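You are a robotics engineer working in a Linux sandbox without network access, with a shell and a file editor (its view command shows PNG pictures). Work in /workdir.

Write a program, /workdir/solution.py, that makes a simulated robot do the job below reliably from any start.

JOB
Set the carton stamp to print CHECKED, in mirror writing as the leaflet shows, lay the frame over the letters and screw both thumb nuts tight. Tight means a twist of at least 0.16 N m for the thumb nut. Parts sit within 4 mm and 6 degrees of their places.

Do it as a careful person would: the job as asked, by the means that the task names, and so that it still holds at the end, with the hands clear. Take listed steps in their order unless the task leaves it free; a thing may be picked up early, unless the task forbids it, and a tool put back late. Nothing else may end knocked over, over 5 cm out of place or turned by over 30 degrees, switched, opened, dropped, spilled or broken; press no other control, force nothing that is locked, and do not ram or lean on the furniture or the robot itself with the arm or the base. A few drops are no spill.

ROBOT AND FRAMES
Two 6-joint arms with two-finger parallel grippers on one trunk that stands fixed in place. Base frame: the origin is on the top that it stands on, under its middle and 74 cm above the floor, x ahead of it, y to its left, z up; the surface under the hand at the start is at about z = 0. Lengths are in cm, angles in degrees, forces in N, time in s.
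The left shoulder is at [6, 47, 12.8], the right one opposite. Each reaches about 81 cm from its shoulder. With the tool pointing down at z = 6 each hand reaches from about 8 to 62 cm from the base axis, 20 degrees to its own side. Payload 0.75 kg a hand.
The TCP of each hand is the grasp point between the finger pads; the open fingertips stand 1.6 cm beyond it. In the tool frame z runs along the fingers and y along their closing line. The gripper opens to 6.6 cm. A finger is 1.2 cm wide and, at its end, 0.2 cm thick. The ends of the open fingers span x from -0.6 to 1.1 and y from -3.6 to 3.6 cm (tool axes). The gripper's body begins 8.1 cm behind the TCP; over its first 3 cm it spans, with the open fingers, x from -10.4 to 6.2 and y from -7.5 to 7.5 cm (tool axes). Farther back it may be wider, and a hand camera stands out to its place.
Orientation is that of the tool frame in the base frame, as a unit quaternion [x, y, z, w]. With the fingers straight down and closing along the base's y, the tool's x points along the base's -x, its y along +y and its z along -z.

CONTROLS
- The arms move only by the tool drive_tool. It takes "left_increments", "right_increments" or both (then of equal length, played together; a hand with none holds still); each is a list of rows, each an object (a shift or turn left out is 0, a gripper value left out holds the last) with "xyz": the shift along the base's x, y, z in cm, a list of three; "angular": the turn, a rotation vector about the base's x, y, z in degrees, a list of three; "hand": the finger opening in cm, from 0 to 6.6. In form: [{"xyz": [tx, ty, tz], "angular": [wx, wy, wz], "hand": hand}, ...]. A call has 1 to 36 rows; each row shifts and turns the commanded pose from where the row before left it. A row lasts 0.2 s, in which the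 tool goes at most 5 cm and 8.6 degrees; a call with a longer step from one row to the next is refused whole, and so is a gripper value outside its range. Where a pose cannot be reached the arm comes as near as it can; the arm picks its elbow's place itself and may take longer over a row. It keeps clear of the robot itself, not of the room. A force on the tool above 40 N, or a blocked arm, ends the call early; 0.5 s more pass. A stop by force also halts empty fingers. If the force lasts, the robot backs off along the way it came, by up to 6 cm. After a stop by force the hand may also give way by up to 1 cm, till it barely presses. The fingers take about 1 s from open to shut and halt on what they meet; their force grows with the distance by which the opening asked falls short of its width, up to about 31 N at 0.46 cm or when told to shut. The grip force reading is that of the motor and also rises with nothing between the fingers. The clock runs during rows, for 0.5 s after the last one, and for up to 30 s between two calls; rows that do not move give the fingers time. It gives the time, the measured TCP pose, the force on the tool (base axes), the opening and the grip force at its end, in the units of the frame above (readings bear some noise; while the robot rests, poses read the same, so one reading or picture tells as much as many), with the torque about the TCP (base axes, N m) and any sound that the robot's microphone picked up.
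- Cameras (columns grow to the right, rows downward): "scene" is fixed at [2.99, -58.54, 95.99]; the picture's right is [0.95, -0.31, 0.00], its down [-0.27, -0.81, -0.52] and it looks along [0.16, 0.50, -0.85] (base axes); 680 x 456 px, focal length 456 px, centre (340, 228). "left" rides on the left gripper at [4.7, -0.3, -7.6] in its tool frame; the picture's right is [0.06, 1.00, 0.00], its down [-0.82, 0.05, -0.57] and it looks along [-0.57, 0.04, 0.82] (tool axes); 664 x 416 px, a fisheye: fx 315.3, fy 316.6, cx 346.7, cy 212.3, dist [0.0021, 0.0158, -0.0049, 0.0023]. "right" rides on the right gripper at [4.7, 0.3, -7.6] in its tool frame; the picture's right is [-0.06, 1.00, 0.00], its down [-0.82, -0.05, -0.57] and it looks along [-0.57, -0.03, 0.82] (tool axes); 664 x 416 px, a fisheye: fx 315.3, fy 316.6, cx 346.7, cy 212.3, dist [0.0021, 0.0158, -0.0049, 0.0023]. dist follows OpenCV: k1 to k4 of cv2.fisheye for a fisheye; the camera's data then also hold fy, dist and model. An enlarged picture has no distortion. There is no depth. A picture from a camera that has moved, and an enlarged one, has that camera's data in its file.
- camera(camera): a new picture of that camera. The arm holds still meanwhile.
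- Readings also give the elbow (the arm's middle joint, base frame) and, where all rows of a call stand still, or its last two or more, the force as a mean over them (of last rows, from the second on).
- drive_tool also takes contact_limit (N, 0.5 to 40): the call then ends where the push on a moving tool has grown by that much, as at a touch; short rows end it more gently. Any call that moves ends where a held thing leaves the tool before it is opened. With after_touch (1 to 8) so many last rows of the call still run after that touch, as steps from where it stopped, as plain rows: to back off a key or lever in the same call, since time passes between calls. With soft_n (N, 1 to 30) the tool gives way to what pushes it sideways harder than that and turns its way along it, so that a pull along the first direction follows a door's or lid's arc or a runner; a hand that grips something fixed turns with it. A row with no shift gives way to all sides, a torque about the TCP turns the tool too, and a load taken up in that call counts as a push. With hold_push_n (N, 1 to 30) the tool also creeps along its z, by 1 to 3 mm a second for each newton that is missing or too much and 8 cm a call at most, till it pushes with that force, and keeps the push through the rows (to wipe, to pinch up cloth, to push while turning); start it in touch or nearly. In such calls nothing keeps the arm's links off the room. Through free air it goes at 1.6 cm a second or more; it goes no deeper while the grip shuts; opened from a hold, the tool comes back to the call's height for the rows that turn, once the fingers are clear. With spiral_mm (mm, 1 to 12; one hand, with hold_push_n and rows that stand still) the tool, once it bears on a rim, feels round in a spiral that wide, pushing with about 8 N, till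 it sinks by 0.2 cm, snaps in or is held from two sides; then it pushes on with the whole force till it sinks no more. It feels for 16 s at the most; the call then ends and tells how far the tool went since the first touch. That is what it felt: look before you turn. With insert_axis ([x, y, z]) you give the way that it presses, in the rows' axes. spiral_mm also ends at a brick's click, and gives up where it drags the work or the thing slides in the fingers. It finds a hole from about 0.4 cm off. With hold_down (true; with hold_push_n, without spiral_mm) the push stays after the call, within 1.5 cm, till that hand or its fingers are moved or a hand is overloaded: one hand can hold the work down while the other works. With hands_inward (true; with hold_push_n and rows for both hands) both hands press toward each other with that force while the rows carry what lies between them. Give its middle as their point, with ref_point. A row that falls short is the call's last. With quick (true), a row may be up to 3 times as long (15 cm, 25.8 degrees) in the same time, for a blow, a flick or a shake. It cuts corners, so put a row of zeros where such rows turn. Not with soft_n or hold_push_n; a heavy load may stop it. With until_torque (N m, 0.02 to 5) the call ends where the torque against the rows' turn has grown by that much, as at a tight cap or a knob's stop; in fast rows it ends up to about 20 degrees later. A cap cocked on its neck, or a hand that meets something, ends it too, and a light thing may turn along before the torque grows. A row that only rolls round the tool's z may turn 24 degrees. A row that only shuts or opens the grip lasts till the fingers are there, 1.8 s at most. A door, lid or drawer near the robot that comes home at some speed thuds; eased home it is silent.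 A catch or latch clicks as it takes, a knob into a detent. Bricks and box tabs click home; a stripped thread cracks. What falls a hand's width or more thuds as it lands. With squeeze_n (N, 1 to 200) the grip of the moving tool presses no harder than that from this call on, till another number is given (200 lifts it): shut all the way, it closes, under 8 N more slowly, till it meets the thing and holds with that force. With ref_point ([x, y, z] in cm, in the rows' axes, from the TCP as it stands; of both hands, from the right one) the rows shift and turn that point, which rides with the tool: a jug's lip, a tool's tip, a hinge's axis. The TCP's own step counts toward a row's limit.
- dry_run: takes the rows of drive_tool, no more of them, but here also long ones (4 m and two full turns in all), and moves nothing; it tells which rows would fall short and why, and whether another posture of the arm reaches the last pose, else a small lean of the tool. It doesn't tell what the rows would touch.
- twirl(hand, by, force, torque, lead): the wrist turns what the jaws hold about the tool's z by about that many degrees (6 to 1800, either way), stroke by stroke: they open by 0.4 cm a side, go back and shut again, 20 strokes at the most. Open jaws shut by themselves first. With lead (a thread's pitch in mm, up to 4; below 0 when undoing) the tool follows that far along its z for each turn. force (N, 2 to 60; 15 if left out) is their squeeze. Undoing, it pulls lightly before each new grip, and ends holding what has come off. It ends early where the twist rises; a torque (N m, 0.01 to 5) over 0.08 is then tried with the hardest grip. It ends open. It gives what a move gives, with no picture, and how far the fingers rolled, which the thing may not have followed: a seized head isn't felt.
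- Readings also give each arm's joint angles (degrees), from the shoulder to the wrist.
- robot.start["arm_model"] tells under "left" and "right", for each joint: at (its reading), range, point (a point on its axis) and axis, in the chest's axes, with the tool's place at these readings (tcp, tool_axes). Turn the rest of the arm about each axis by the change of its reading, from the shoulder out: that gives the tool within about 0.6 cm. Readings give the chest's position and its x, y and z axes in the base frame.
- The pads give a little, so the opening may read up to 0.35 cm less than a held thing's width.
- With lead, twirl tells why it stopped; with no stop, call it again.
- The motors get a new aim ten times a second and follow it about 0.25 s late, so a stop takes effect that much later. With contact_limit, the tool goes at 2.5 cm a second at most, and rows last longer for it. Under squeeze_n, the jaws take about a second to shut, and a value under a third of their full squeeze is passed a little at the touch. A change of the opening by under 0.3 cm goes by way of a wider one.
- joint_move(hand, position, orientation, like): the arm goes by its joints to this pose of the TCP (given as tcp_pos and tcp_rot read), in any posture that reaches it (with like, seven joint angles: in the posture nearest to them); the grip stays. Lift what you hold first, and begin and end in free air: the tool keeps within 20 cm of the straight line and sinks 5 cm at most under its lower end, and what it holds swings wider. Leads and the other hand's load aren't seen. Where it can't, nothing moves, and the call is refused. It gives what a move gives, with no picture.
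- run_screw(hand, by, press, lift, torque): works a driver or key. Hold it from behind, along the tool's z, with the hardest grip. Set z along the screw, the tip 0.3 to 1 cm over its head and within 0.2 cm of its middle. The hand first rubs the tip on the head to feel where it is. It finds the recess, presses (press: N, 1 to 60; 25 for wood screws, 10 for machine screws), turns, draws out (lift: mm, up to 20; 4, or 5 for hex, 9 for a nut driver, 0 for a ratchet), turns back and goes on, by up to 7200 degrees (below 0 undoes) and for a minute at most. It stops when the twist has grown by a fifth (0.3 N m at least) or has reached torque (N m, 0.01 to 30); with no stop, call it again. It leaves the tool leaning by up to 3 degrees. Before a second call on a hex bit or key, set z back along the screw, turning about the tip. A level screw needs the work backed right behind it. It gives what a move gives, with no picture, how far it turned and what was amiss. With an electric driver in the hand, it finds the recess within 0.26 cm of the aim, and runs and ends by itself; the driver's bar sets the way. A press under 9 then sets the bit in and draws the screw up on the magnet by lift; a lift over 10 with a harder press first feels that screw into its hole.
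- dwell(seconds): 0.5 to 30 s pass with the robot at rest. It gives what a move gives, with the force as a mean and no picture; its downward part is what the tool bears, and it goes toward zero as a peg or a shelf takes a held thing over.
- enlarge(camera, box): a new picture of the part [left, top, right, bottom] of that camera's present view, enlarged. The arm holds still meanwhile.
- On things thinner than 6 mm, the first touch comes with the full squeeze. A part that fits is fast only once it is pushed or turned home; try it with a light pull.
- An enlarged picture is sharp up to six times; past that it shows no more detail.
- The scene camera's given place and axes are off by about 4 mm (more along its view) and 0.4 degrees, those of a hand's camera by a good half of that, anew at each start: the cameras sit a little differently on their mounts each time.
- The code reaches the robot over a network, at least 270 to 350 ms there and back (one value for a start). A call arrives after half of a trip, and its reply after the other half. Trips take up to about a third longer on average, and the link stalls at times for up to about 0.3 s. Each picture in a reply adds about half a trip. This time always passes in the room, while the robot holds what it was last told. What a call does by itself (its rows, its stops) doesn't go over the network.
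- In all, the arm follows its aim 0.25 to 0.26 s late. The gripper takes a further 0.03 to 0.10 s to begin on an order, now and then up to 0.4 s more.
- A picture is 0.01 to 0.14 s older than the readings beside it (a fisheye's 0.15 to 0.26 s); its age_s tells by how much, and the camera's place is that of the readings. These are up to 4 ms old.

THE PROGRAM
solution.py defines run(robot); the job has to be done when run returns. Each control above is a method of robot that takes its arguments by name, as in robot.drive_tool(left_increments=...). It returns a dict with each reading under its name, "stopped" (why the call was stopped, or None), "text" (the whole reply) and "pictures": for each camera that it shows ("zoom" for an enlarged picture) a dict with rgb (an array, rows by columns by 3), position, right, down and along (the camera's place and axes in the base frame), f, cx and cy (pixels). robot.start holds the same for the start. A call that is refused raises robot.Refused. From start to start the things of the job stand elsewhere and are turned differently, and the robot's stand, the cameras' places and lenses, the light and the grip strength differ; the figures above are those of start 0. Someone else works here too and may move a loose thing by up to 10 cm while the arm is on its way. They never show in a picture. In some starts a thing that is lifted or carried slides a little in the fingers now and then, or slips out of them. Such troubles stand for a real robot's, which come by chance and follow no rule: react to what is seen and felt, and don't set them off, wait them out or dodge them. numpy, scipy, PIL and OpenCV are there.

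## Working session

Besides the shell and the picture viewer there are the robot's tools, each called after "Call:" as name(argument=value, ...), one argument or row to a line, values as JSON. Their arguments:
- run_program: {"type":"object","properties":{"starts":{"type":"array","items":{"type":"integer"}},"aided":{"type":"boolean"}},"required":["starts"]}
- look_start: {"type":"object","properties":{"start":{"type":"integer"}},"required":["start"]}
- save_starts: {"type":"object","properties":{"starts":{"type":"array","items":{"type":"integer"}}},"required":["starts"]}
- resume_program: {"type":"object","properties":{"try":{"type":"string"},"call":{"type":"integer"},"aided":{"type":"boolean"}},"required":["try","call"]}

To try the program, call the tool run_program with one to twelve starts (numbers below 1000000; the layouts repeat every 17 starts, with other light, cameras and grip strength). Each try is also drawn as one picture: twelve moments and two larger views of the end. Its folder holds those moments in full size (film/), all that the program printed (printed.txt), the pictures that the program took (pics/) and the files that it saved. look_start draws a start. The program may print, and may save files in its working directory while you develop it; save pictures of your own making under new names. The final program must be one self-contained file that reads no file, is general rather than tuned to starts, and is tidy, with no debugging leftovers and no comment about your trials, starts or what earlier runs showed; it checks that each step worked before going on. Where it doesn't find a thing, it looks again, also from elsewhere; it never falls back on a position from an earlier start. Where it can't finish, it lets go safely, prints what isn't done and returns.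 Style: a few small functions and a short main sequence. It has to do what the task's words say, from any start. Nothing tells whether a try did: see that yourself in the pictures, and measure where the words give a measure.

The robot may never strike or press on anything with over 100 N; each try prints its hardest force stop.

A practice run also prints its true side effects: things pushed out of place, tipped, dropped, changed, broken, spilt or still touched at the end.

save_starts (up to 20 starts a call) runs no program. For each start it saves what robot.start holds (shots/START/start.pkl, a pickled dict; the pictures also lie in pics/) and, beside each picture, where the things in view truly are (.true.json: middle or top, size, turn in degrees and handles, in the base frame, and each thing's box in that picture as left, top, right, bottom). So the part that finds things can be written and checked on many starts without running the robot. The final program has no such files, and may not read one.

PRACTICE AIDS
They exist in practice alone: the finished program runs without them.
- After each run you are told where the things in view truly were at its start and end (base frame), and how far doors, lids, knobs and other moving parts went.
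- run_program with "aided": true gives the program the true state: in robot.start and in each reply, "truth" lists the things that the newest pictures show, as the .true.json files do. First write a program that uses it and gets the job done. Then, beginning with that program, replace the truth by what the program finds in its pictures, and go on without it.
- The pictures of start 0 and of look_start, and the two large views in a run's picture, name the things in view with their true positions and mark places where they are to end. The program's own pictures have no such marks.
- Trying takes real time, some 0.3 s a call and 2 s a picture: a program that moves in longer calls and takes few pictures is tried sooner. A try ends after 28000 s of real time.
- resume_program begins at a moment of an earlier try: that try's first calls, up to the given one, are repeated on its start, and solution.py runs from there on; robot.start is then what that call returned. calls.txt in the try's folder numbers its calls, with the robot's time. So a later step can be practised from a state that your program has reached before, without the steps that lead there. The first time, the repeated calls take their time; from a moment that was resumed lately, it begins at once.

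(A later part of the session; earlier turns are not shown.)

Call:
run_program(
  starts=[0,3,4,5,8,11,12,13,16],
  aided=true,
)

```text
start 0: the program ran to its end; ended at 29 s after 25 calls; force stops 0; side effects: none; picture: runs/008_start0/film.png
truly, at the start (base frame, cm): letter d block middle [9.0, -1.6, 1.3], turned 136.0 degrees; letter e block middle [32.2, 29.2, 1.7], turned 8.0 degrees; letter k block middle [17.6, 30.2, 1.3], turned 49.0 degrees; letter c block middle [20.9, 7.5, 1.3], turned -122.0 degrees; letter e block middle [55.9, 12.6, 1.3], turned -31.0 degrees; letter h block middle [40.9, 2.5, 1.3], turned 78.0 degrees; letter c block middle [31.7, 19.2, 1.7], turned 32.0 degrees; type frame middle [37.8, -36.4, 1.6], turned -108.0 degrees; thumb nut middle [41.3, -18.3, 0.6], turned 40.0 degrees; thumb nut middle [21.7, -45.3, 0.6], turned 53.0 degrees; carton stamp middle [30.0, -10.0, 5.8], turned -90.0 degrees; type tray middle [34.7, 20.8, 0.5], turned -89.0 degrees; letter a block middle [38.1, 13.0, 1.7], turned -91.0 degrees; stamp leaflet middle [58.4, -15.5, 13.3], turned -87.0 degrees; frame rest middle [37.8, -36.4, 0.7], turned -108.0 degrees
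truly, at the end (base frame, cm): letter d block middle [9.0, -1.6, 1.3], turned 136.0 degrees; letter e block middle [32.2, 29.2, 1.7], turned 8.0 degrees; letter k block middle [17.6, 30.2, 1.3], turned 49.0 degrees; letter c block middle [20.9, 7.5, 1.3], turned -122.0 degrees; letter e block middle [55.9, 12.6, 1.3], turned -31.0 degrees; letter h block middle [40.9, 2.5, 1.3], turned 78.0 degrees; letter c block middle [31.7, 19.2, 1.7], turned 32.0 degrees; type frame middle [37.8, -36.4, 1.6], turned -108.0 degrees; thumb nut middle [41.3, -18.3, 0.6], turned 40.0 degrees; thumb nut middle [21.7, -45.3, 0.6], turned 53.0 degrees; frame rest middle [37.8, -36.4, 0.7], turned -108.0 degrees; carton stamp middle [30.0, -10.0, 5.8], turned -90.0 degrees
A(37.71 12.83 1.67 y-90.9 t0.3) C(20.68 7.59 1.21 y-121.5 t0.1) C(31.44 19.08 1.60 y32.7 t0.6) E(31.98 29.13 1.53 y8.4 t0.8) H(40.45 2.29 1.14 y74.9 t2.6) nut(41.05 -17.87 0.00 y0.3 t2.7) frame(37.52 -36.19 1.47 y72.2 t0.5) E(55.49 12.37 1.18 y-31.6 t0.4) D(8.74 -1.32 1.24 y137.9 t0.7) K(17.34 30.16 1.27 y49.6 t0.2) nut(21.38 -45.27 0.28 y-0.5 t0.5)
calls 25 pics 12 sim 28 real 284 cpu 53 troubles 0

start 3: the program ran to its end; ended at 30 s after 25 calls; force stops 0; side effects: none; picture: runs/008_start3/film.png
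truly, at the start (base frame, cm): letter d block middle [26.3, 26.1, 1.7], turned -53.0 degrees; letter e block middle [29.2, -7.0, 1.3], turned -131.0 degrees; letter k block middle [8.4, -1.4, 1.3], turned 6.0 degrees; letter c block middle [4.1, 7.9, 1.3], turned -162.0 degrees; letter e block middle [32.8, 11.0, 1.3], turned 65.0 degrees; letter h block middle [32.3, 2.3, 1.3], turned -162.0 degrees; letter c block middle [18.1, 39.4, 1.3], turned 39.0 degrees; type frame middle [24.0, -42.9, 1.6], turned -126.0 degrees; thumb nut middle [9.1, -32.5, 0.6], turned -34.0 degrees; thumb nut middle [-1.3, -31.6, 0.6], turned 91.0 degrees; carton stamp middle [20.0, -10.0, 5.8], turned -90.0 degrees; stamp leaflet middle [50.0, -1.9, 13.3], turned -102.0 degrees; type tray middle [23.0, 19.5, 0.5], turned -90.0 degrees; letter a block middle [26.3, 11.7, 1.7], turned -92.0 degrees
truly, at the end (base frame, cm): letter d block middle [26.3, 26.1, 1.7], turned -53.0 degrees; letter e block middle [29.2, -7.0, 1.3], turned -131.0 degrees; letter k block middle [8.4, -1.4, 1.3], turned 6.0 degrees; letter c block middle [4.1, 7.9, 1.3], turned -162.0 degrees; letter e block middle [32.8, 11.0, 1.3], turned 65.0 degrees; letter h block middle [32.3, 2.3, 1.3], turned -162.0 degrees; letter c block middle [18.1, 39.4, 1.3], turned 39.0 degrees; type frame middle [24.0, -42.9, 1.6], turned -126.0 degrees; thumb nut middle [9.1, -32.5, 0.6], turned -34.0 degrees; thumb nut middle [-1.3, -31.6, 0.6], turned 91.0 degrees; frame rest middle [24.0, -42.9, 0.7], turned -126.0 degrees; carton stamp middle [20.0, -10.0, 5.8], turned -90.0 degrees; type tray middle [23.0, 19.5, 0.5], turned -90.0 degrees; letter a block middle [26.3, 11.7, 1.7], turned -92.0 degrees
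D(26.57 25.67 1.50 y-52.5 t1.4) A(26.61 11.27 1.54 y-90.4 t0.7) E(29.81 -7.22 1.18 y-124.2 t1.8) E(33.12 10.51 1.15 y64.2 t1.1) H(32.69 1.83 1.19 y-164.0 t0.6) C(4.30 7.27 1.24 y-160.3 t0.1) C(18.20 38.91 1.19 y39.7 t0.4) nut(10.31 -32.48 0.19 y-2.1 t0.8) frame(24.60 -43.52 1.45 y-125.5 t1.3) K(8.93 -1.84 1.24 y6.9 t0.3) E(30.53 -33.84 1.61 y66.2 t101.9)
calls 25 pics 12 sim 30 real 298 cpu 59 troubles 0

start 4: the program ran to its end; ended at 32 s after 25 calls; force stops 0; side effects: none; picture: runs/008_start4/film.png
truly, at the start (base frame, cm): letter d block middle [-0.4, 16.5, 1.3], turned 162.0 degrees; letter e block middle [10.6, 8.6, 1.3], turned 58.0 degrees; letter k block middle [19.2, 27.8, 1.7], turned 31.0 degrees; letter c block middle [30.1, 16.2, 1.3], turned -130.0 degrees; letter e block middle [35.7, 23.0, 1.3], turned 41.0 degrees; letter h block middle [28.8, 5.3, 1.3], turned 51.0 degrees; letter c block middle [36.0, 14.8, 1.3], turned -54.0 degrees; type frame middle [29.5, -26.1, 1.6], turned -64.0 degrees; thumb nut middle [17.0, -37.0, 0.6], turned 178.0 degrees; thumb nut middle [3.0, -20.6, 0.6], turned -154.0 degrees; carton stamp middle [20.0, 0.0, 5.8], turned -90.0 degrees; stamp leaflet middle [52.6, 0.5, 13.3], turned -90.0 degrees; letter a block middle [24.0, 25.6, 1.7], turned -99.0 degrees; type tray middle [21.7, 33.7, 0.5], turned -97.0 degrees; frame rest middle [29.5, -26.1, 0.7], turned -64.0 degrees
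truly, at the end (base frame, cm): letter d block middle [-0.4, 16.5, 1.3], turned 162.0 degrees; letter e block middle [10.6, 8.6, 1.3], turned 58.0 degrees; letter k block middle [19.2, 27.8, 1.7], turned 31.0 degrees; letter c block middle [30.1, 16.2, 1.3], turned -130.0 degrees; letter e block middle [35.7, 23.0, 1.3], turned 41.0 degrees; letter h block middle [28.8, 5.3, 1.3], turned 51.0 degrees; letter c block middle [36.0, 14.8, 1.3], turned -54.0 degrees; type frame middle [29.5, -26.1, 1.6], turned -64.0 degrees; thumb nut middle [17.0, -37.0, 0.6], turned 178.0 degrees; thumb nut middle [3.0, -20.6, 0.6], turned -154.0 degrees; frame rest middle [29.5, -26.1, 0.7], turned -64.0 degrees; carton stamp middle [20.0, 0.0, 5.8], turned -90.0 degrees; letter a block middle [24.0, 25.6, 1.7], turned -99.0 degrees; type tray middle [21.7, 33.7, 0.5], turned -97.0 degrees
D(0.16 17.00 1.13 y160.0 t1.0) E(34.92 23.05 1.17 y40.5 t0.3) C(29.78 16.58 1.21 y-130.4 t1.7) frame(29.77 -25.23 1.50 y-63.4 t1.2) K(19.37 28.18 1.57 y30.6 t1.5) E(10.72 9.16 1.21 y56.3 t1.4) C(35.54 15.31 1.19 y-48.6 t1.3) A(24.00 25.91 1.58 y-99.0 t1.1) nut(3.46 -19.37 0.27 y1.3 t0.7) H(28.98 6.26 1.22 y51.4 t0.3) nut(17.43 -36.50 0.01 y0.2 t1.0)
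calls 25 pics 12 sim 31 real 353 cpu 95 troubles 0

start 5: the program ran to its end; ended at 28 s after 25 calls; force stops 0; side effects: none; picture: runs/008_start5/film.png
truly, at the start (base frame, cm): letter d block middle [8.8, -6.5, 1.3], turned -143.0 degrees; letter e block middle [51.8, 24.4, 1.3], turned -136.0 degrees; letter k block middle [7.7, 6.3, 1.3], turned 17.0 degrees; letter c block middle [18.9, -10.7, 1.6], turned -100.0 degrees; letter e block middle [41.0, 5.0, 1.3], turned -165.0 degrees; letter h block middle [26.8, 17.5, 1.7], turned 137.0 degrees; letter c block middle [37.5, 35.2, 1.3], turned 95.0 degrees; type frame middle [32.8, -40.1, 1.6], turned -116.0 degrees; thumb nut middle [30.2, -25.6, 0.6], turned -92.0 degrees; thumb nut middle [12.7, -20.4, 0.6], turned -35.0 degrees; carton stamp middle [25.0, -10.0, 5.8], turned -90.0 degrees; stamp leaflet middle [51.9, -22.6, 13.3], turned -91.0 degrees; letter a block middle [30.3, 10.1, 1.7], turned -91.0 degrees; type tray middle [26.8, 17.8, 0.5], turned -89.0 degrees; frame rest middle [32.8, -40.1, 0.7], turned -116.0 degrees
truly, at the end (base frame, cm): letter d block middle [8.8, -6.5, 1.3], turned -143.0 degrees; letter e block middle [51.8, 24.4, 1.3], turned -136.0 degrees; letter k block middle [7.7, 6.3, 1.3], turned 17.0 degrees; letter c block middle [18.9, -10.7, 1.6], turned -100.0 degrees; letter e block middle [41.0, 5.0, 1.3], turned -165.0 degrees; letter h block middle [26.8, 17.5, 1.7], turned 137.0 degrees; letter c block middle [37.5, 35.2, 1.3], turned 95.0 degrees; type frame middle [32.8, -40.1, 1.6], turned -116.0 degrees; thumb nut middle [30.2, -25.6, 0.6], turned -92.0 degrees; thumb nut middle [12.7, -20.4, 0.6], turned -35.0 degrees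; frame rest middle [32.8, -40.1, 0.7], turned -116.0 degrees; carton stamp middle [25.0, -10.0, 5.8], turned -90.0 degrees; stamp leaflet middle [51.9, -22.6, 13.3], turned -91.0 degrees; type tray middle [26.8, 17.8, 0.5], turned -89.0 degrees; letter a block middle [30.3, 10.1, 1.7], turned -91.0 degrees
C(19.33 -10.30 1.16 y-107.1 t0.7) E(41.35 5.19 1.16 y-166.9 t0.6) H(27.31 17.53 1.54 y136.8 t0.6) nut(30.89 -25.32 0.18 y-1.4 t1.2) C(37.67 34.89 1.32 y94.4 t0.5) E(51.96 24.19 1.17 y-136.0 t0.2) nut(13.53 -19.83 0.25 y-0.6 t0.5) A(30.78 10.16 1.56 y-91.2 t0.1) K(8.57 6.53 1.28 y13.7 t1.2) D(9.48 -5.84 1.13 y-143.5 t0.6) frame(33.32 -39.87 1.36 y63.1 t1.0) C(5.69 -0.87 1.35 y-161.5 t179.2)
calls 25 pics 12 sim 28 real 318 cpu 69 troubles 0

start 8: the program ran to its end; ended at 29 s after 25 calls; force stops 0; side effects: none; picture: runs/008_start8/film.png
truly, at the start (base frame, cm): letter d block middle [40.1, 6.8, 1.3], turned -37.0 degrees; letter e block middle [15.0, 33.9, 1.3], turned 166.0 degrees; letter k block middle [8.6, 11.8, 1.3], turned 100.0 degrees; letter c block middle [45.8, 26.6, 1.3], turned -123.0 degrees; letter e block middle [18.3, -3.7, 0.8], turned 16.0 degrees; letter h block middle [38.0, -1.2, 1.3], turned -111.0 degrees; letter c block middle [8.4, 26.2, 1.3], turned 53.0 degrees; type frame middle [26.8, -37.6, 1.6], turned -55.0 degrees; thumb nut middle [16.3, -11.8, 0.6], turned -173.0 degrees; thumb nut middle [32.8, -10.2, 0.6], turned -14.0 degrees; carton stamp middle [25.0, -10.0, 5.8], turned -90.0 degrees; letter a block middle [31.3, 11.7, 1.7], turned -92.0 degrees; type tray middle [28.0, 19.5, 0.5], turned -90.0 degrees; stamp leaflet middle [57.9, -11.0, 13.3], turned -100.0 degrees; frame rest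 middle [26.8, -37.6, 0.7], turned -55.0 degrees
truly, at the end (base frame, cm): letter d block middle [40.1, 6.8, 1.3], turned -37.0 degrees; letter e block middle [15.0, 33.9, 1.3], turned 166.0 degrees; letter k block middle [8.6, 11.8, 1.3], turned 100.0 degrees; letter c block middle [45.8, 26.6, 1.3], turned -123.0 degrees; letter e block middle [18.3, -3.7, 0.8], turned 16.0 degrees; letter h block middle [38.0, -1.2, 1.3], turned -111.0 degrees; letter c block middle [8.4, 26.2, 1.3], turned 53.0 degrees; type frame middle [26.8, -37.6, 1.6], turned -55.0 degrees; thumb nut middle [16.3, -11.8, 0.6], turned -173.0 degrees; thumb nut middle [32.8, -10.2, 0.6], turned -14.0 degrees; frame rest middle [26.8, -37.6, 0.7], turned -55.0 degrees; carton stamp middle [25.0, -10.0, 5.8], turned -90.0 degrees; type tray middle [28.0, 19.5, 0.5], turned -90.0 degrees; letter a block middle [31.3, 11.7, 1.7], turned -92.0 degrees
C(39.86 6.64 1.17 y-42.1 t1.6) C(45.65 26.40 1.17 y-122.8 t0.2) C(8.85 26.36 1.23 y50.0 t0.4) H(37.72 -1.18 1.14 y70.7 t2.2) K(9.06 11.96 1.24 y99.7 t1.0) A(31.40 11.78 1.42 y-92.0 t1.2) E(15.56 33.97 1.22 y161.0 t1.3) frame(27.03 -37.20 1.33 y-55.0 t0.6) nut(16.37 -11.29 0.35 y1.0 t1.1) nut(33.15 -9.56 0.27 y1.0 t0.7)
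calls 25 pics 12 sim 29 real 307 cpu 62 troubles 0

start 11: the program ran to its end; ended at 33 s after 25 calls; force stops 0; side effects: none; picture: runs/008_start11/film.png
truly, at the start (base frame, cm): letter d block middle [45.4, 27.6, 1.3], turned -98.0 degrees; letter e block middle [37.6, 2.5, 1.3], turned -79.0 degrees; letter k block middle [41.8, 46.8, 1.3], turned 117.0 degrees; letter c block middle [45.1, 19.4, 1.3], turned -41.0 degrees; letter e block middle [31.8, 45.4, 1.3], turned 108.0 degrees; letter h block middle [41.6, 13.0, 1.3], turned 18.0 degrees; letter c block middle [14.9, 9.0, 1.3], turned 70.0 degrees; type frame middle [37.4, -31.8, 1.6], turned -60.0 degrees; thumb nut middle [17.4, -38.1, 0.6], turned 98.0 degrees; thumb nut middle [45.2, -16.2, 0.6], turned 176.0 degrees; type tray middle [33.0, 29.5, 0.5], turned -90.0 degrees; frame rest middle [37.4, -31.8, 0.7], turned -60.0 degrees; letter a block middle [36.3, 21.7, 1.7], turned -92.0 degrees
truly, at the end (base frame, cm): letter d block middle [45.4, 27.6, 1.3], turned -98.0 degrees; letter e block middle [37.6, 2.5, 1.3], turned -79.0 degrees; letter k block middle [41.8, 46.8, 1.3], turned 117.0 degrees; letter c block middle [45.1, 19.4, 1.3], turned -41.0 degrees; letter e block middle [31.8, 45.4, 1.3], turned 108.0 degrees; letter h block middle [41.6, 13.0, 1.3], turned 18.0 degrees; letter c block middle [14.9, 9.0, 1.3], turned 70.0 degrees; type frame middle [37.4, -31.8, 1.6], turned -60.0 degrees; thumb nut middle [17.4, -38.1, 0.6], turned 98.0 degrees; thumb nut middle [45.2, -16.2, 0.6], turned 176.0 degrees; frame rest middle [37.4, -31.8, 0.7], turned -60.0 degrees; carton stamp middle [30.0, 0.0, 5.8], turned -90.0 degrees
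C(14.91 9.08 1.22 y71.9 t0.8) D(45.16 27.24 1.16 y-96.1 t0.8) C(44.89 19.03 1.20 y-39.2 t0.8) E(37.52 2.56 1.17 y-79.3 t1.2) H(41.47 13.08 1.21 y-160.5 t0.1) A(29.79 -12.76 1.36 y-1.1 t177.3) A(36.15 21.68 1.65 y-92.0 t0.8) frame(37.46 -31.55 1.14 y119.8 t1.2) nut(45.44 -15.94 0.20 y0.8 t1.3) nut(17.45 -38.27 0.28 y-0.8 t0.5) K(41.52 46.31 1.28 y118.5 t0.5) E(31.65 45.14 1.24 y107.8 t0.7)
calls 25 pics 12 sim 32 real 308 cpu 64 troubles 0

start 12: the program ran to its end; ended at 30 s after 25 calls; force stops 0; side effects: none; picture: runs/008_start12/film.png
truly, at the start (base frame, cm): letter d block middle [44.4, -8.2, 1.3], turned -176.0 degrees; letter e block middle [21.0, 36.4, 1.3], turned 69.0 degrees; letter k block middle [53.1, 16.2, 1.3], turned -107.0 degrees; letter c block middle [49.6, 29.9, 1.3], turned -27.0 degrees; letter e block middle [13.7, 25.4, 1.3], turned -34.0 degrees; letter h block middle [9.0, 12.3, 1.3], turned -125.0 degrees; letter c block middle [48.9, -2.4, 1.3], turned 128.0 degrees; type frame middle [39.3, -35.3, 1.6], turned -96.0 degrees; thumb nut middle [30.8, -30.0, 0.6], turned 36.0 degrees; thumb nut middle [50.3, -38.2, 0.6], turned -5.0 degrees; carton stamp middle [30.0, -10.0, 5.8], turned -90.0 degrees; letter a block middle [36.3, 11.7, 1.7], turned -92.0 degrees; type tray middle [33.0, 19.5, 0.5], turned -90.0 degrees; frame rest middle [39.3, -35.3, 0.7], turned -96.0 degrees; stamp leaflet middle [63.8, -8.7, 13.3], turned -93.0 degrees
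truly, at the end (base frame, cm): letter e block middle [21.0, 36.4, 1.3], turned 69.0 degrees; letter k block middle [53.1, 16.2, 1.3], turned -107.0 degrees; letter c block middle [49.6, 29.9, 1.3], turned -27.0 degrees; letter e block middle [13.7, 25.4, 1.3], turned -34.0 degrees; letter h block middle [9.0, 12.3, 1.3], turned -125.0 degrees; letter c block middle [48.9, -2.4, 1.3], turned 128.0 degrees; type frame middle [39.3, -35.3, 1.6], turned -96.0 degrees; thumb nut middle [30.8, -30.0, 0.6], turned 36.0 degrees; thumb nut middle [50.3, -38.2, 0.6], turned -5.0 degrees; frame rest middle [39.3, -35.3, 0.7], turned -96.0 degrees; carton stamp middle [30.0, -10.0, 5.8], turned -90.0 degrees; type tray middle [33.0, 19.5, 0.5], turned -90.0 degrees
A(36.49 11.36 1.63 y-92.6 t0.8) E(13.77 25.01 1.19 y-32.9 t0.4) C(49.83 29.47 1.20 y-28.9 t1.8) H(9.01 11.93 1.22 y53.1 t1.1) D(43.90 -8.06 1.19 y-177.4 t0.6) E(21.16 36.00 1.54 y66.3 t101.1) K(53.19 15.78 1.19 y-108.3 t2.2) nut(30.83 -30.15 0.09 y0.4 t1.9) C(48.43 -2.33 1.19 y125.9 t1.4) frame(39.31 -35.45 1.26 y-96.7 t1.8) nut(50.17 -38.36 0.17 y1.6 t0.5)
calls 25 pics 12 sim 29 real 276 cpu 52 troubles 0

start 13: the program ran to its end; ended at 30 s after 25 calls; force stops 0; side effects: none; picture: runs/008_start13/film.png
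truly, at the start (base frame, cm): letter d block middle [35.5, 18.2, 1.3], turned -54.0 degrees; letter e block middle [26.7, 35.4, 1.3], turned 68.0 degrees; letter k block middle [5.0, 20.1, 1.3], turned 131.0 degrees; letter c block middle [0.8, 28.5, 1.3], turned -48.0 degrees; letter e block middle [30.2, 3.0, 1.3], turned -13.0 degrees; letter h block middle [7.2, 5.9, 1.3], turned -69.0 degrees; letter c block middle [0.8, 13.1, 1.3], turned -106.0 degrees; type frame middle [30.8, -30.5, 1.6], turned -83.0 degrees; thumb nut middle [20.3, -37.9, 0.6], turned 49.0 degrees; thumb nut middle [28.9, -6.5, 0.6], turned -75.0 degrees; carton stamp middle [20.0, -10.0, 5.8], turned -90.0 degrees; letter a block middle [26.3, 11.7, 1.7], turned -92.0 degrees; type tray middle [23.0, 19.5, 0.5], turned -90.0 degrees; stamp leaflet middle [53.6, -8.1, 13.3], turned -82.0 degrees; frame rest middle [30.8, -30.5, 0.7], turned -83.0 degrees
truly, at the end (base frame, cm): letter d block middle [35.5, 18.2, 1.3], turned -54.0 degrees; letter e block middle [26.7, 35.4, 1.3], turned 68.0 degrees; letter k block middle [5.0, 20.1, 1.3], turned 131.0 degrees; letter c block middle [0.8, 28.5, 1.3], turned -48.0 degrees; letter e block middle [30.2, 3.0, 1.3], turned -13.0 degrees; letter h block middle [7.2, 5.9, 1.3], turned -69.0 degrees; letter c block middle [0.8, 13.1, 1.3], turned -106.0 degrees; type frame middle [30.8, -30.5, 1.6], turned -83.0 degrees; thumb nut middle [20.3, -37.9, 0.6], turned 49.0 degrees; thumb nut middle [28.9, -6.5, 0.6], turned -75.0 degrees; frame rest middle [30.8, -30.5, 0.7], turned -83.0 degrees; carton stamp middle [20.0, -10.0, 5.8], turned -90.0 degrees; type tray middle [23.0, 19.5, 0.5], turned -90.0 degrees; letter a block middle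 [26.3, 11.7, 1.7], turned -92.0 degrees
D(35.58 18.16 1.20 y-51.5 t1.7) C(0.80 27.89 1.28 y-47.5 t0.1) frame(31.04 -30.72 1.36 y96.8 t1.2) K(5.07 19.46 1.26 y129.1 t2.5) C(0.84 12.53 1.17 y-105.3 t1.8) A(26.24 11.42 1.37 y-92.9 t1.5) E(30.30 2.82 1.23 y-11.7 t0.3) nut(29.38 -6.68 -0.02 y-1.7 t1.9) H(7.44 5.55 1.27 y105.4 t0.9) nut(20.89 -38.34 0.16 y-1.0 t0.6) E(26.76 35.46 1.18 y70.0 t0.7) A(42.98 9.46 1.03 y-95.3 t90.4)
calls 25 pics 12 sim 29 real 305 cpu 62 troubles 0

start 16: the program ran to its end; ended at 33 s after 25 calls; force stops 0; side effects: none; picture: runs/008_start16/film.png
truly, at the start (base frame, cm): letter d block middle [31.8, -3.5, 1.3], turned 91.0 degrees; letter e block middle [22.2, 23.5, 1.7], turned -24.0 degrees; letter k block middle [35.7, 27.6, 1.3], turned 70.0 degrees; letter c block middle [27.0, 29.2, 1.7], turned 0.0 degrees; letter e block middle [31.4, 1.5, 1.3], turned -59.0 degrees; letter h block middle [33.7, 7.7, 1.3], turned 158.0 degrees; letter c block middle [6.8, 14.2, 1.3], turned 139.0 degrees; type frame middle [25.7, -40.3, 1.6], turned -121.0 degrees; thumb nut middle [32.9, -23.8, 0.6], turned 64.0 degrees; thumb nut middle [14.0, -26.5, 0.6], turned 81.0 degrees; carton stamp middle [20.0, -10.0, 5.8], turned -90.0 degrees; letter a block middle [26.3, 11.7, 1.7], turned -92.0 degrees; type tray middle [23.0, 19.5, 0.5], turned -90.0 degrees; stamp leaflet middle [51.6, -9.7, 13.3], turned -76.0 degrees; frame rest middle [25.7, -40.3, 0.7], turned -121.0 degrees
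truly, at the end (base frame, cm): letter d block middle [31.8, -3.5, 1.3], turned 91.0 degrees; letter e block middle [22.2, 23.5, 1.7], turned -24.0 degrees; letter k block middle [35.7, 27.6, 1.3], turned 70.0 degrees; letter c block middle [27.0, 29.2, 1.7], turned 0.0 degrees; letter e block middle [31.4, 1.5, 1.3], turned -59.0 degrees; letter h block middle [33.7, 7.7, 1.3], turned 158.0 degrees; letter c block middle [6.8, 14.2, 1.3], turned 139.0 degrees; type frame middle [25.7, -40.3, 1.6], turned -121.0 degrees; thumb nut middle [32.9, -23.8, 0.6], turned 64.0 degrees; thumb nut middle [14.0, -26.5, 0.6], turned 81.0 degrees; frame rest middle [25.7, -40.3, 0.7], turned -121.0 degrees; carton stamp middle [20.0, -10.0, 5.8], turned -90.0 degrees; type tray middle [23.0, 19.5, 0.5], turned -90.0 degrees; letter a block middle [26.3, 11.7, 1.7], turned -92.0 degrees
H(33.64 7.31 1.29 y-23.1 t0.5) C(27.02 28.86 1.67 y0.1 t1.2) A(26.30 11.29 1.57 y-89.7 t0.6) K(35.77 27.22 1.27 y69.6 t0.9) nut(33.29 -24.01 -0.02 y2.2 t2.5) C(6.92 13.48 1.17 y137.8 t0.1) nut(14.59 -26.73 0.11 y-2.3 t2.1) E(22.35 22.97 1.57 y-21.9 t0.7) D(32.11 -3.75 1.14 y91.1 t0.2) E(31.33 1.18 1.21 y-56.5 t0.0) frame(25.95 -40.45 1.47 y58.7 t1.1)
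calls 25 pics 12 sim 32 real 289 cpu 71 troubles 0
```

```bash
cd /workdir && ls && wc -l src/*.py && cat src/a_geometry.py src/b_shapes.py src/c_view.py
```

```text
blk0.pkl
blockfit.pkl
build.py
dev.py
err10.pkl
err13.pkl
ex1.py
ex2.py
ex3.py
ex4.py
exlib.py
g1.py
g2.py
g3.py
g4.py
g5.py
g6.py
g7.py
geo.py
kin.py
lib.py
mont.py
pics
runs
shots
solution.py
src
stampfit.pkl
start0
t1.py
t2.py
t3.py
t4.py
t5.py
t6.py
t7.py
t8.py
traced.txt
truth.py
v
viz.py
x1.py
   87 src/a_geometry.py
  103 src/b_shapes.py
  122 src/c_view.py
  219 src/d_arm.py
  173 src/e_scene.py
  704 total
"""Set the carton stamp to print CHECKED, lay the frame over the letters and screw both thumb nuts tight.

Lengths are in cm and angles in degrees. A pose is a 4 x 4 matrix; a small motion is a 6-vector (shift, turn).
The arm's readings are off by some degrees, so each fit is made by measuring both parts with the hand camera.
"""
import collections
import itertools

import cv2
import numpy as np
from scipy.spatial.transform import Rotation

inv = np.linalg.inv
norm = np.linalg.norm


class Trouble(Exception):
    """A step has not worked."""


# ------------------------------------------------------------------ geometry

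def pose(at=(0, 0, 0), turn=(0, 0, 0)):
    T = np.eye(4)
    T[:3, :3] = cv2.Rodrigues(np.radians(np.array(turn, float)))[0]
    T[:3, 3] = at
    return T


def nudge(T, motion):
    """T shifted, and turned about its own origin, in the base's axes."""
    out = pose(T[:3, 3] + motion[:3], motion[3:])
    out[:3, :3] = out[:3, :3] @ T[:3, :3]
    return out


def gap(A, B):
    """The motion that takes A to B."""
    return np.r_[B[:3, 3] - A[:3, 3], Rotation.from_matrix(B[:3, :3] @ A[:3, :3].T).as_rotvec(degrees=True)]


def raised(T, height):
    return pose((0, 0, height)) @ T


def apply(T, points):
    return points @ T[:3, :3].T + T[:3, 3]


def unit(v):
    return v / (norm(v, axis=-1, keepdims=True) + 1e-12)


def tipping(a, b):
    """The shortest turn that takes the direction a to b."""
    axis = np.cross(a, b)
    return unit(axis) * np.degrees(np.arctan2(norm(axis), np.dot(a, b)))


def spread(*sigmas):
    return np.diag(np.square(sigmas))


def wrap(angle):
    return (angle + 180) % 360 - 180


def heading(v):
    return np.degrees(np.arctan2(v[1], v[0]))


def grid(*axes):
    return np.array(list(itertools.product(*axes)), float)


def box(x, y):
    return [(x, y), (-x, y), (-x, -y), (x, -y)]


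def ring(radius, x=0.0, corners=16):
    return [(x + radius * np.cos(a), radius * np.sin(a)) for a in np.arange(corners) * 2 * np.pi / corners]


def mirrored(half):
    return half + [(x, -y) for x, y in half[::-1] if y]


# ------------------------------------------------------------------ what the things look like

BLUE, WHITE, GOLD, WOOD, DARK, CREASE = range(6)
UP = np.array([0.0, 0.0, 1.0])


class Shape:
    """Coloured prisms (colour, z0, z1, outline, *holes) inside a box of the given half sizes.

    The edges are sampled at the given step; slop tells how far they may appear from their true places."""
    CELL = 0.04

    def __init__(self, name, half, step, slop, *prisms):
        self.name, self.half, self.slop, self.solids, edges = name, np.array(half, float), slop, [], []
        for colour, z0, z1, *rings in prisms:
            rings = [np.array(r, np.float32) for r in rings]
            mask = np.zeros(np.int32(2 * self.half[1::-1] / self.CELL) + 9, np.uint8)
            cv2.fillPoly(mask, [np.int32(16 * self.cells(r)) for r in rings], 1, shift=4)
            self.solids.append((colour, z0, z1, mask))
            for k, r in enumerate(rings):
                r = r if (cv2.contourArea(r, True) > 0) == (k == 0) else r[::-1]
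                sides = unit(np.cross(np.c_[np.roll(r, -1, 0) - r, 0 * r[:, 0]], UP))
                for a, b, side, before in zip(r, np.roll(r, -1, 0), sides, np.roll(sides, 1, 0)):
                    for p, q, other in (((*a, z1), (*b, z1), UP), ((*a, z0), (*b, z0), -UP), ((*a, z0), (*a, z1), before)):
                        p, q = np.array(p), np.array(q)
                        count = round(norm(q - p) / step + 0.2)
                        edges += [(*(p + (q - p) * (i + 0.5) / count), *unit(q - p), *side, *other, colour) for i in range(count)]
        edges = np.array(edges)
        inner = edges[:, :3] + 0.08 * (edges[:, 9:12] - edges[:, 6:9])
        edges = edges[(self.colour_at(inner) != edges[:, 12]) | (edges[:, 11] == 0)]
        self.points, self.along, self.face1, self.face2 = np.split(edges[:, :12], 4, 1)
        self.colours = edges[:, 12].astype(int)
        self.corners = grid(*[(-h, h) for h in self.half])

    def cells(self, points):
        return (points[..., :2] + self.half[:2]) / self.CELL + 4

    def colour_at(self, points):
        column, row = np.moveaxis(np.rint(self.cells(points)).astype(int), -1, 0)
        found = np.full(row.shape, -1)
        for colour, z0, z1, mask in self.solids:
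            inside = mask[row.clip(0, len(mask) - 1), column.clip(0, mask.shape[1] - 1)] > 0
            found[inside & (z0 < points[..., 2]) & (points[..., 2] < z1)] = colour
        return found

    def outline(self, T, eye, most=2000, creases=False):
        """Points where a colour of the shape ends as seen from eye, their outward normals and the colour.

        With creases, all visible edges of the white parts are given instead of their outline."""
        rays = unit(self.points - apply(inv(T), eye))
        facing = np.array([(rays * face).sum(1) < 0 for face in (self.face1, self.face2)]).sum(0)
        colours = np.where(creases & (self.colours == WHITE), CREASE, self.colours)
        keep = np.flatnonzero((facing == 1) | (facing == 2) & (colours == CREASE))
        keep = keep[::len(keep) // most + 1]
        points, rays, colours = self.points[keep], rays[keep], colours[keep]
        normals = unit(np.cross(rays, self.along[keep]))
        outward = (self.face1 + self.face2)[keep]
        normals *= np.copysign(1, (normals * outward).sum(1))[:, None]
        depths = np.arange(-3, 3, 0.1)
        beside = points + 0.07 * np.where((colours == CREASE)[:, None], outward, normals)
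        met = self.colour_at(beside[:, None] + depths[:, None] * rays[:, None])
        seen = ~((met == colours[:, None]) | (met >= 0) & (depths < -0.15)).any(1)
        return apply(T, points[seen]), normals[seen] @ T[:3, :3].T, colours[seen]


def letter_block(name, half_width, *glyph):
    return Shape(name, (half_width, 1.8, 1.35), 0.1, 0.015, (WHITE, -1.35, -0.84, box(half_width, 1.8)),
                 (WHITE, -0.84, 1.06, box(half_width, 1.39)), (BLUE, 1.14, 1.355, *glyph))


BLOCKS = {block.name: block for block in (
    letter_block("D", 0.975, mirrored([(0.83, 1.15), (0.2, 1.15), (-0.16, 1.12), (-0.47, 0.95), (-0.69, 0.67), (-0.79, 0.35), (-0.82, 0)]),
                 mirrored([(0.45, 0.77), (0.15, 0.77), (-0.06, 0.74), (-0.27, 0.6), (-0.4, 0.33), (-0.43, 0)])),
    letter_block("E", 0.82, [(0.68, 1.15), (-0.62, 1.15), (-0.62, 0.78), (0.33, 0.78), (0.33, 0.21), (-0.55, 0.21), (-0.55, -0.17),
                             (0.33, -0.17), (0.33, -0.78), (-0.67, -0.78), (-0.67, -1.15), (0.68, -1.15)]),
    letter_block("K", 0.93, [(0.79, 1.15), (0.43, 1.15), (0.43, 0.11), (-0.32, 1.15), (-0.73, 1.15), (-0.02, 0.17), (-0.79, -1.15),
                             (-0.37, -1.15), (0.21, -0.11), (0.43, -0.32), (0.43, -1.15), (0.79, -1.15)]),
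    letter_block("C", 0.885, [(-0.73, 0.54), (-0.59, 0.87), (-0.36, 1.09), (-0.05, 1.16), (0.29, 1.1), (0.58, 0.85), (0.72, 0.44), (0.76, 0),
                              (0.72, -0.44), (0.58, -0.85), (0.29, -1.1), (-0.05, -1.16), (-0.36, -1.09), (-0.6, -0.85), (-0.74, -0.51),
                              (-0.46, -0.35), (-0.31, -0.67), (-0.05, -0.8), (0.22, -0.7), (0.38, -0.38), (0.42, 0), (0.38, 0.38),
                              (0.22, 0.7), (-0.05, 0.8), (-0.29, 0.68), (-0.44, 0.42)]),
    letter_block("H", 1.02, mirrored([(0.88, 1.15), (0.44, 1.15), (0.44, 0.185), (-0.44, 0.185), (-0.44, 1.15), (-0.88, 1.15)])),
    letter_block("A", 1.06, [(0.23, 1.15), (-0.23, 1.15), (-0.93, -1.15), (-0.54, -1.15), (-0.37, -0.56), (0.37, -0.56), (0.54, -1.15), (0.93, -1.15)],
                 [(0, 0.76), (-0.3, -0.19), (0.3, -0.19)]))}
NUT = Shape("nut", (1.25, 1.25, 0.6), 0.1, 0.03, (GOLD, -0.6, 0.6, ring(1.24, corners=32)))
FRAME = Shape("frame", (11.2, 2.6, 0.2), 0.15, 0.02, (BLUE, -0.2, 0.2, box(11.2, 2.6), box(6.65, 1.53), ring(0.35, 9.95), ring(0.35, -9.95)))
STAMP = Shape("stamp", (11.5, 2.8, 0.05), 0.15, 0.04, (WHITE, -0.06, -0.02, box(11.5, 2.8), box(6.55, 1.89)))
LEAFLET = Shape("leaflet", (21, 14.85, 0.1), 1.0, 0.2, (WHITE, -0.05, 0.05, box(21, 14.85)))
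TIP = np.array([(0.75, 3.3), (0.75, 3.5), (0.17, 5.48), (-1.9, 4.2), (-0.22, 3.3)])
OPEN_TIPS = Shape("fingertips", (2, 6, 0.1), 0.05, 0.02, (DARK, -0.02, 0.02, TIP), (DARK, -0.02, 0.02, TIP * [1, -1]))

# The gripper in its tool frame: one shut finger as a stack of rectangles (z, x0, x1, y0, y1), and the body.
SECTIONS = np.array([(1.65, -0.3, 0.85, -0.05, 0.3), (-4.5, -3.2, 2.2, 0.35, 2.8), (-7.2, -3.2, 3, 0.8, 4.5)])
FINGER = np.concatenate([grid((x0, (x0 + x1) / 2, x1), (y0, y1), [z]) for z, x0, x1, y0, y1
                         in np.r_[np.linspace(*SECTIONS[:2], 10), np.linspace(*SECTIONS[1:], 4)[1:]]])
BODY = np.concatenate([grid(np.linspace(-10.4, 6.2, 10), np.linspace(-7.5, 7.5, 9), [-8.1]), grid((-3, 0, 3), np.linspace(-7.5, 7.5, 9), [-7.2]),
                       grid((4, 6.2), (-2, 0, 2), [-6.8]), grid([-11.5], (-3, 0, 3), (-9, -11, -13)), grid((-5, 5), (-5, 5), (-12, -16, -20, -24))])


def fingers(opening):
    return [(FINGER + [0, opening / 2, 0]) * [1, side, 1] for side in (1, -1)]


# ------------------------------------------------------------------ pictures

# share: how much of the visible outline lies on edges; blue: the same for its blue part; seen: how much of it is in view.
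Fit = collections.namedtuple("Fit", "shape pose covariance share blue seen")


def ramp(value, zero, one):
    return np.clip((value - zero) / (one - zero), 0, 1)


def camera_pose(picture):
    T = pose(picture["position"])
    T[:3, :3] = Rotation.from_matrix(np.stack([picture[k] for k in ("right", "down", "along")], 1)).as_matrix()
    return T


def project(lens, camera, points):
    x, y, z = np.moveaxis(np.float32(apply(inv(camera), points)), -1, 0)
    if lens.get("model") == "fisheye":
        r = np.hypot(x, y) + 1e-9
        angle = np.arctan2(r, z)
        scale = angle * np.polyval([*lens["dist"][::-1], 1], np.minimum(angle * angle, 2)) / r
    else:
        scale = 1 / np.maximum(z, 0.5)
    return np.float32(np.stack([x * scale * lens["f"] + lens["cx"] - 0.5, y * scale * lens.get("fy", lens["f"]) + lens["cy"] - 0.5], -1))


def tones(rgb):
    """How much redder than blue each pixel is, and how bright."""
    smooth = cv2.GaussianBlur(rgb.astype(np.float32), (0, 0), 0.8) + 4
    return np.log(smooth[..., 0] / smooth[..., 2]), smooth.mean(-1)


def table_tone(rgb):
    warmth, light = tones(rgb)
    lit = light > 0.6 * np.percentile(light, 85)
    wood = lit & (abs(warmth - np.percentile(warmth[lit], 80)) < 0.15)
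    return np.median(warmth[wood]), np.median(light[wood])


class View:
    """A picture split into the things' colours, and the pose of its camera. Hidden pixels are NaN."""

    def __init__(self, picture, camera, table):
        self.lens, self.camera = picture, camera
        warmth, light = tones(picture["rgb"])
        warmth, light = warmth - table[0], light / table[1]
        pale = ramp(warmth, -0.08, -0.36)
        blue, shade = ramp(warmth, -0.52, -1.0) * ramp(light, 0.08, 0.15), -np.log(light + 0.2)
        self.maps = np.float32([blue, pale * ramp(light, 0.2, 0.7), ramp(warmth, 0.35, 0.8), (1 - pale) * ramp(light, 0.2, 0.35), shade, shade])

    @property
    def eye(self):
        return self.camera[:3, 3]

    def project(self, points):
        return project(self.lens, self.camera, points)

    def hide(self, points):
        mask = np.zeros(self.maps.shape[1:], np.uint8)
        cv2.fillConvexPoly(mask, cv2.convexHull(np.int32(self.project(points))), 1)
        self.maps[:, mask > 0] = np.nan

    def read(self, points, colours):
        """The share of its colour at each row of points."""
        pixels, values = self.project(points), np.zeros(points.shape[:2], np.float32)
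        for colour in set(colours):
            values[colours == colour] = cv2.remap(self.maps[colour], pixels[colours == colour], None, cv2.INTER_LINEAR, borderValue=np.nan)
        return values


def search(views, shape, poses, reach, step):
    """Slide each pose over the table; gives (contrast along the outline, pose) at the best shift of each."""
    shifts = grid(*[np.arange(-reach, reach + step / 2, step)] * 2, [0])
    found = []
    for T in poses:
        total, seen, count = 0, 0, 0
        for view in views:
            points, normals, colours = shape.outline(T, view.eye, 150)
            inner, outer = (view.read((points + side * 0.7 * step * normals)[:, None] + shifts, colours) for side in (-1, 1))
            total, seen, count = total + np.nansum(inner - outer, 0), seen + np.isfinite(inner - outer).sum(0), len(points)
        score = total / (0.6 * seen + 0.4 * np.maximum(seen, count))
        found.append((score.max(), pose(shifts[score.argmax()]) @ T))
    return sorted(found, key=lambda f: -f[0])


def edge_offsets(view, points, normals, colours, reach):
    """How far outside each point its colour ends, the size of a pixel there, and the edge's strength (NaN if hidden)."""
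    pixel = norm(points - view.eye, axis=1) / view.lens["f"]
    step = np.maximum(reach / 10, 0.6 * pixel)
    ticks = np.arange(-12.5, 13)
    profile = view.read(points[:, None] + (ticks * step[:, None])[..., None] * normals[:, None], colours)
    fall = np.nan_to_num(profile[:, :-1] - profile[:, 1:])
    fall = np.where((colours == CREASE)[:, None], abs(fall), fall.clip(0))
    windows = np.lib.stride_tricks.sliding_window_view(fall, 5, 1)
    best = (windows @ [1, 2, 3, 2, 1] * np.exp(-(np.arange(-10, 11) / 11) ** 2)).argmax(1)
    window = windows[np.arange(len(points)), best]
    offsets = (best - 10 + window @ np.arange(-2, 3) / (window.sum(1) + 1e-6)) * step
    return offsets, pixel, window.sum(1) + 0 * profile[:, 9:17].sum(1)


def fit(view, shape, start, expected, doubt, reach):
    """Pull the shape's outline onto the picture's edges, against the covariance doubt of the expected pose."""
    T, prior = start, inv(doubt)
    for k, reach in enumerate(reach * np.array([1, 0.7, 0.5, 0.7, 0.5, 0.35, 0.25, 0.15])):
        points, normals, colours = shape.outline(T, view.eye, creases=k > 2 and shape.name in BLOCKS)
        if k <= 2 and (colours == BLUE).sum() > 60:
            points, normals, colours = (a[colours == BLUE] for a in (points, normals, colours))
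        offsets, pixel, strength = edge_offsets(view, points, normals, colours, reach)
        noise = shape.slop + 0.8 * pixel
        slopes = np.c_[normals, np.radians(np.cross(points - T[:3, 3], normals))]
        motion, error = np.zeros(6), gap(T, expected)
        for width in (0.6, 0.3, 0.2, 0.15):
            misses = (offsets - slopes @ motion) / np.maximum(width * reach, noise)
            weights = np.nan_to_num(ramp(strength, 0.08, 0.35)) / (1 + misses ** 2) ** 1.5 / noise ** 2 * min(1, 30 / len(points))
            covariance = inv(prior + slopes.T * weights @ slopes)
            motion = covariance @ (prior @ error + slopes.T * weights @ offsets)
        T = nudge(T, motion)
    seen, met = np.isfinite(strength), (strength > 0.12) & (abs(offsets) < 2 * noise)
    return Fit(shape, T, covariance, met.sum() / (seen.sum() + 10), (met & (colours == BLUE)).sum() / ((seen & (colours == BLUE)).sum() + 10), seen.mean())
```

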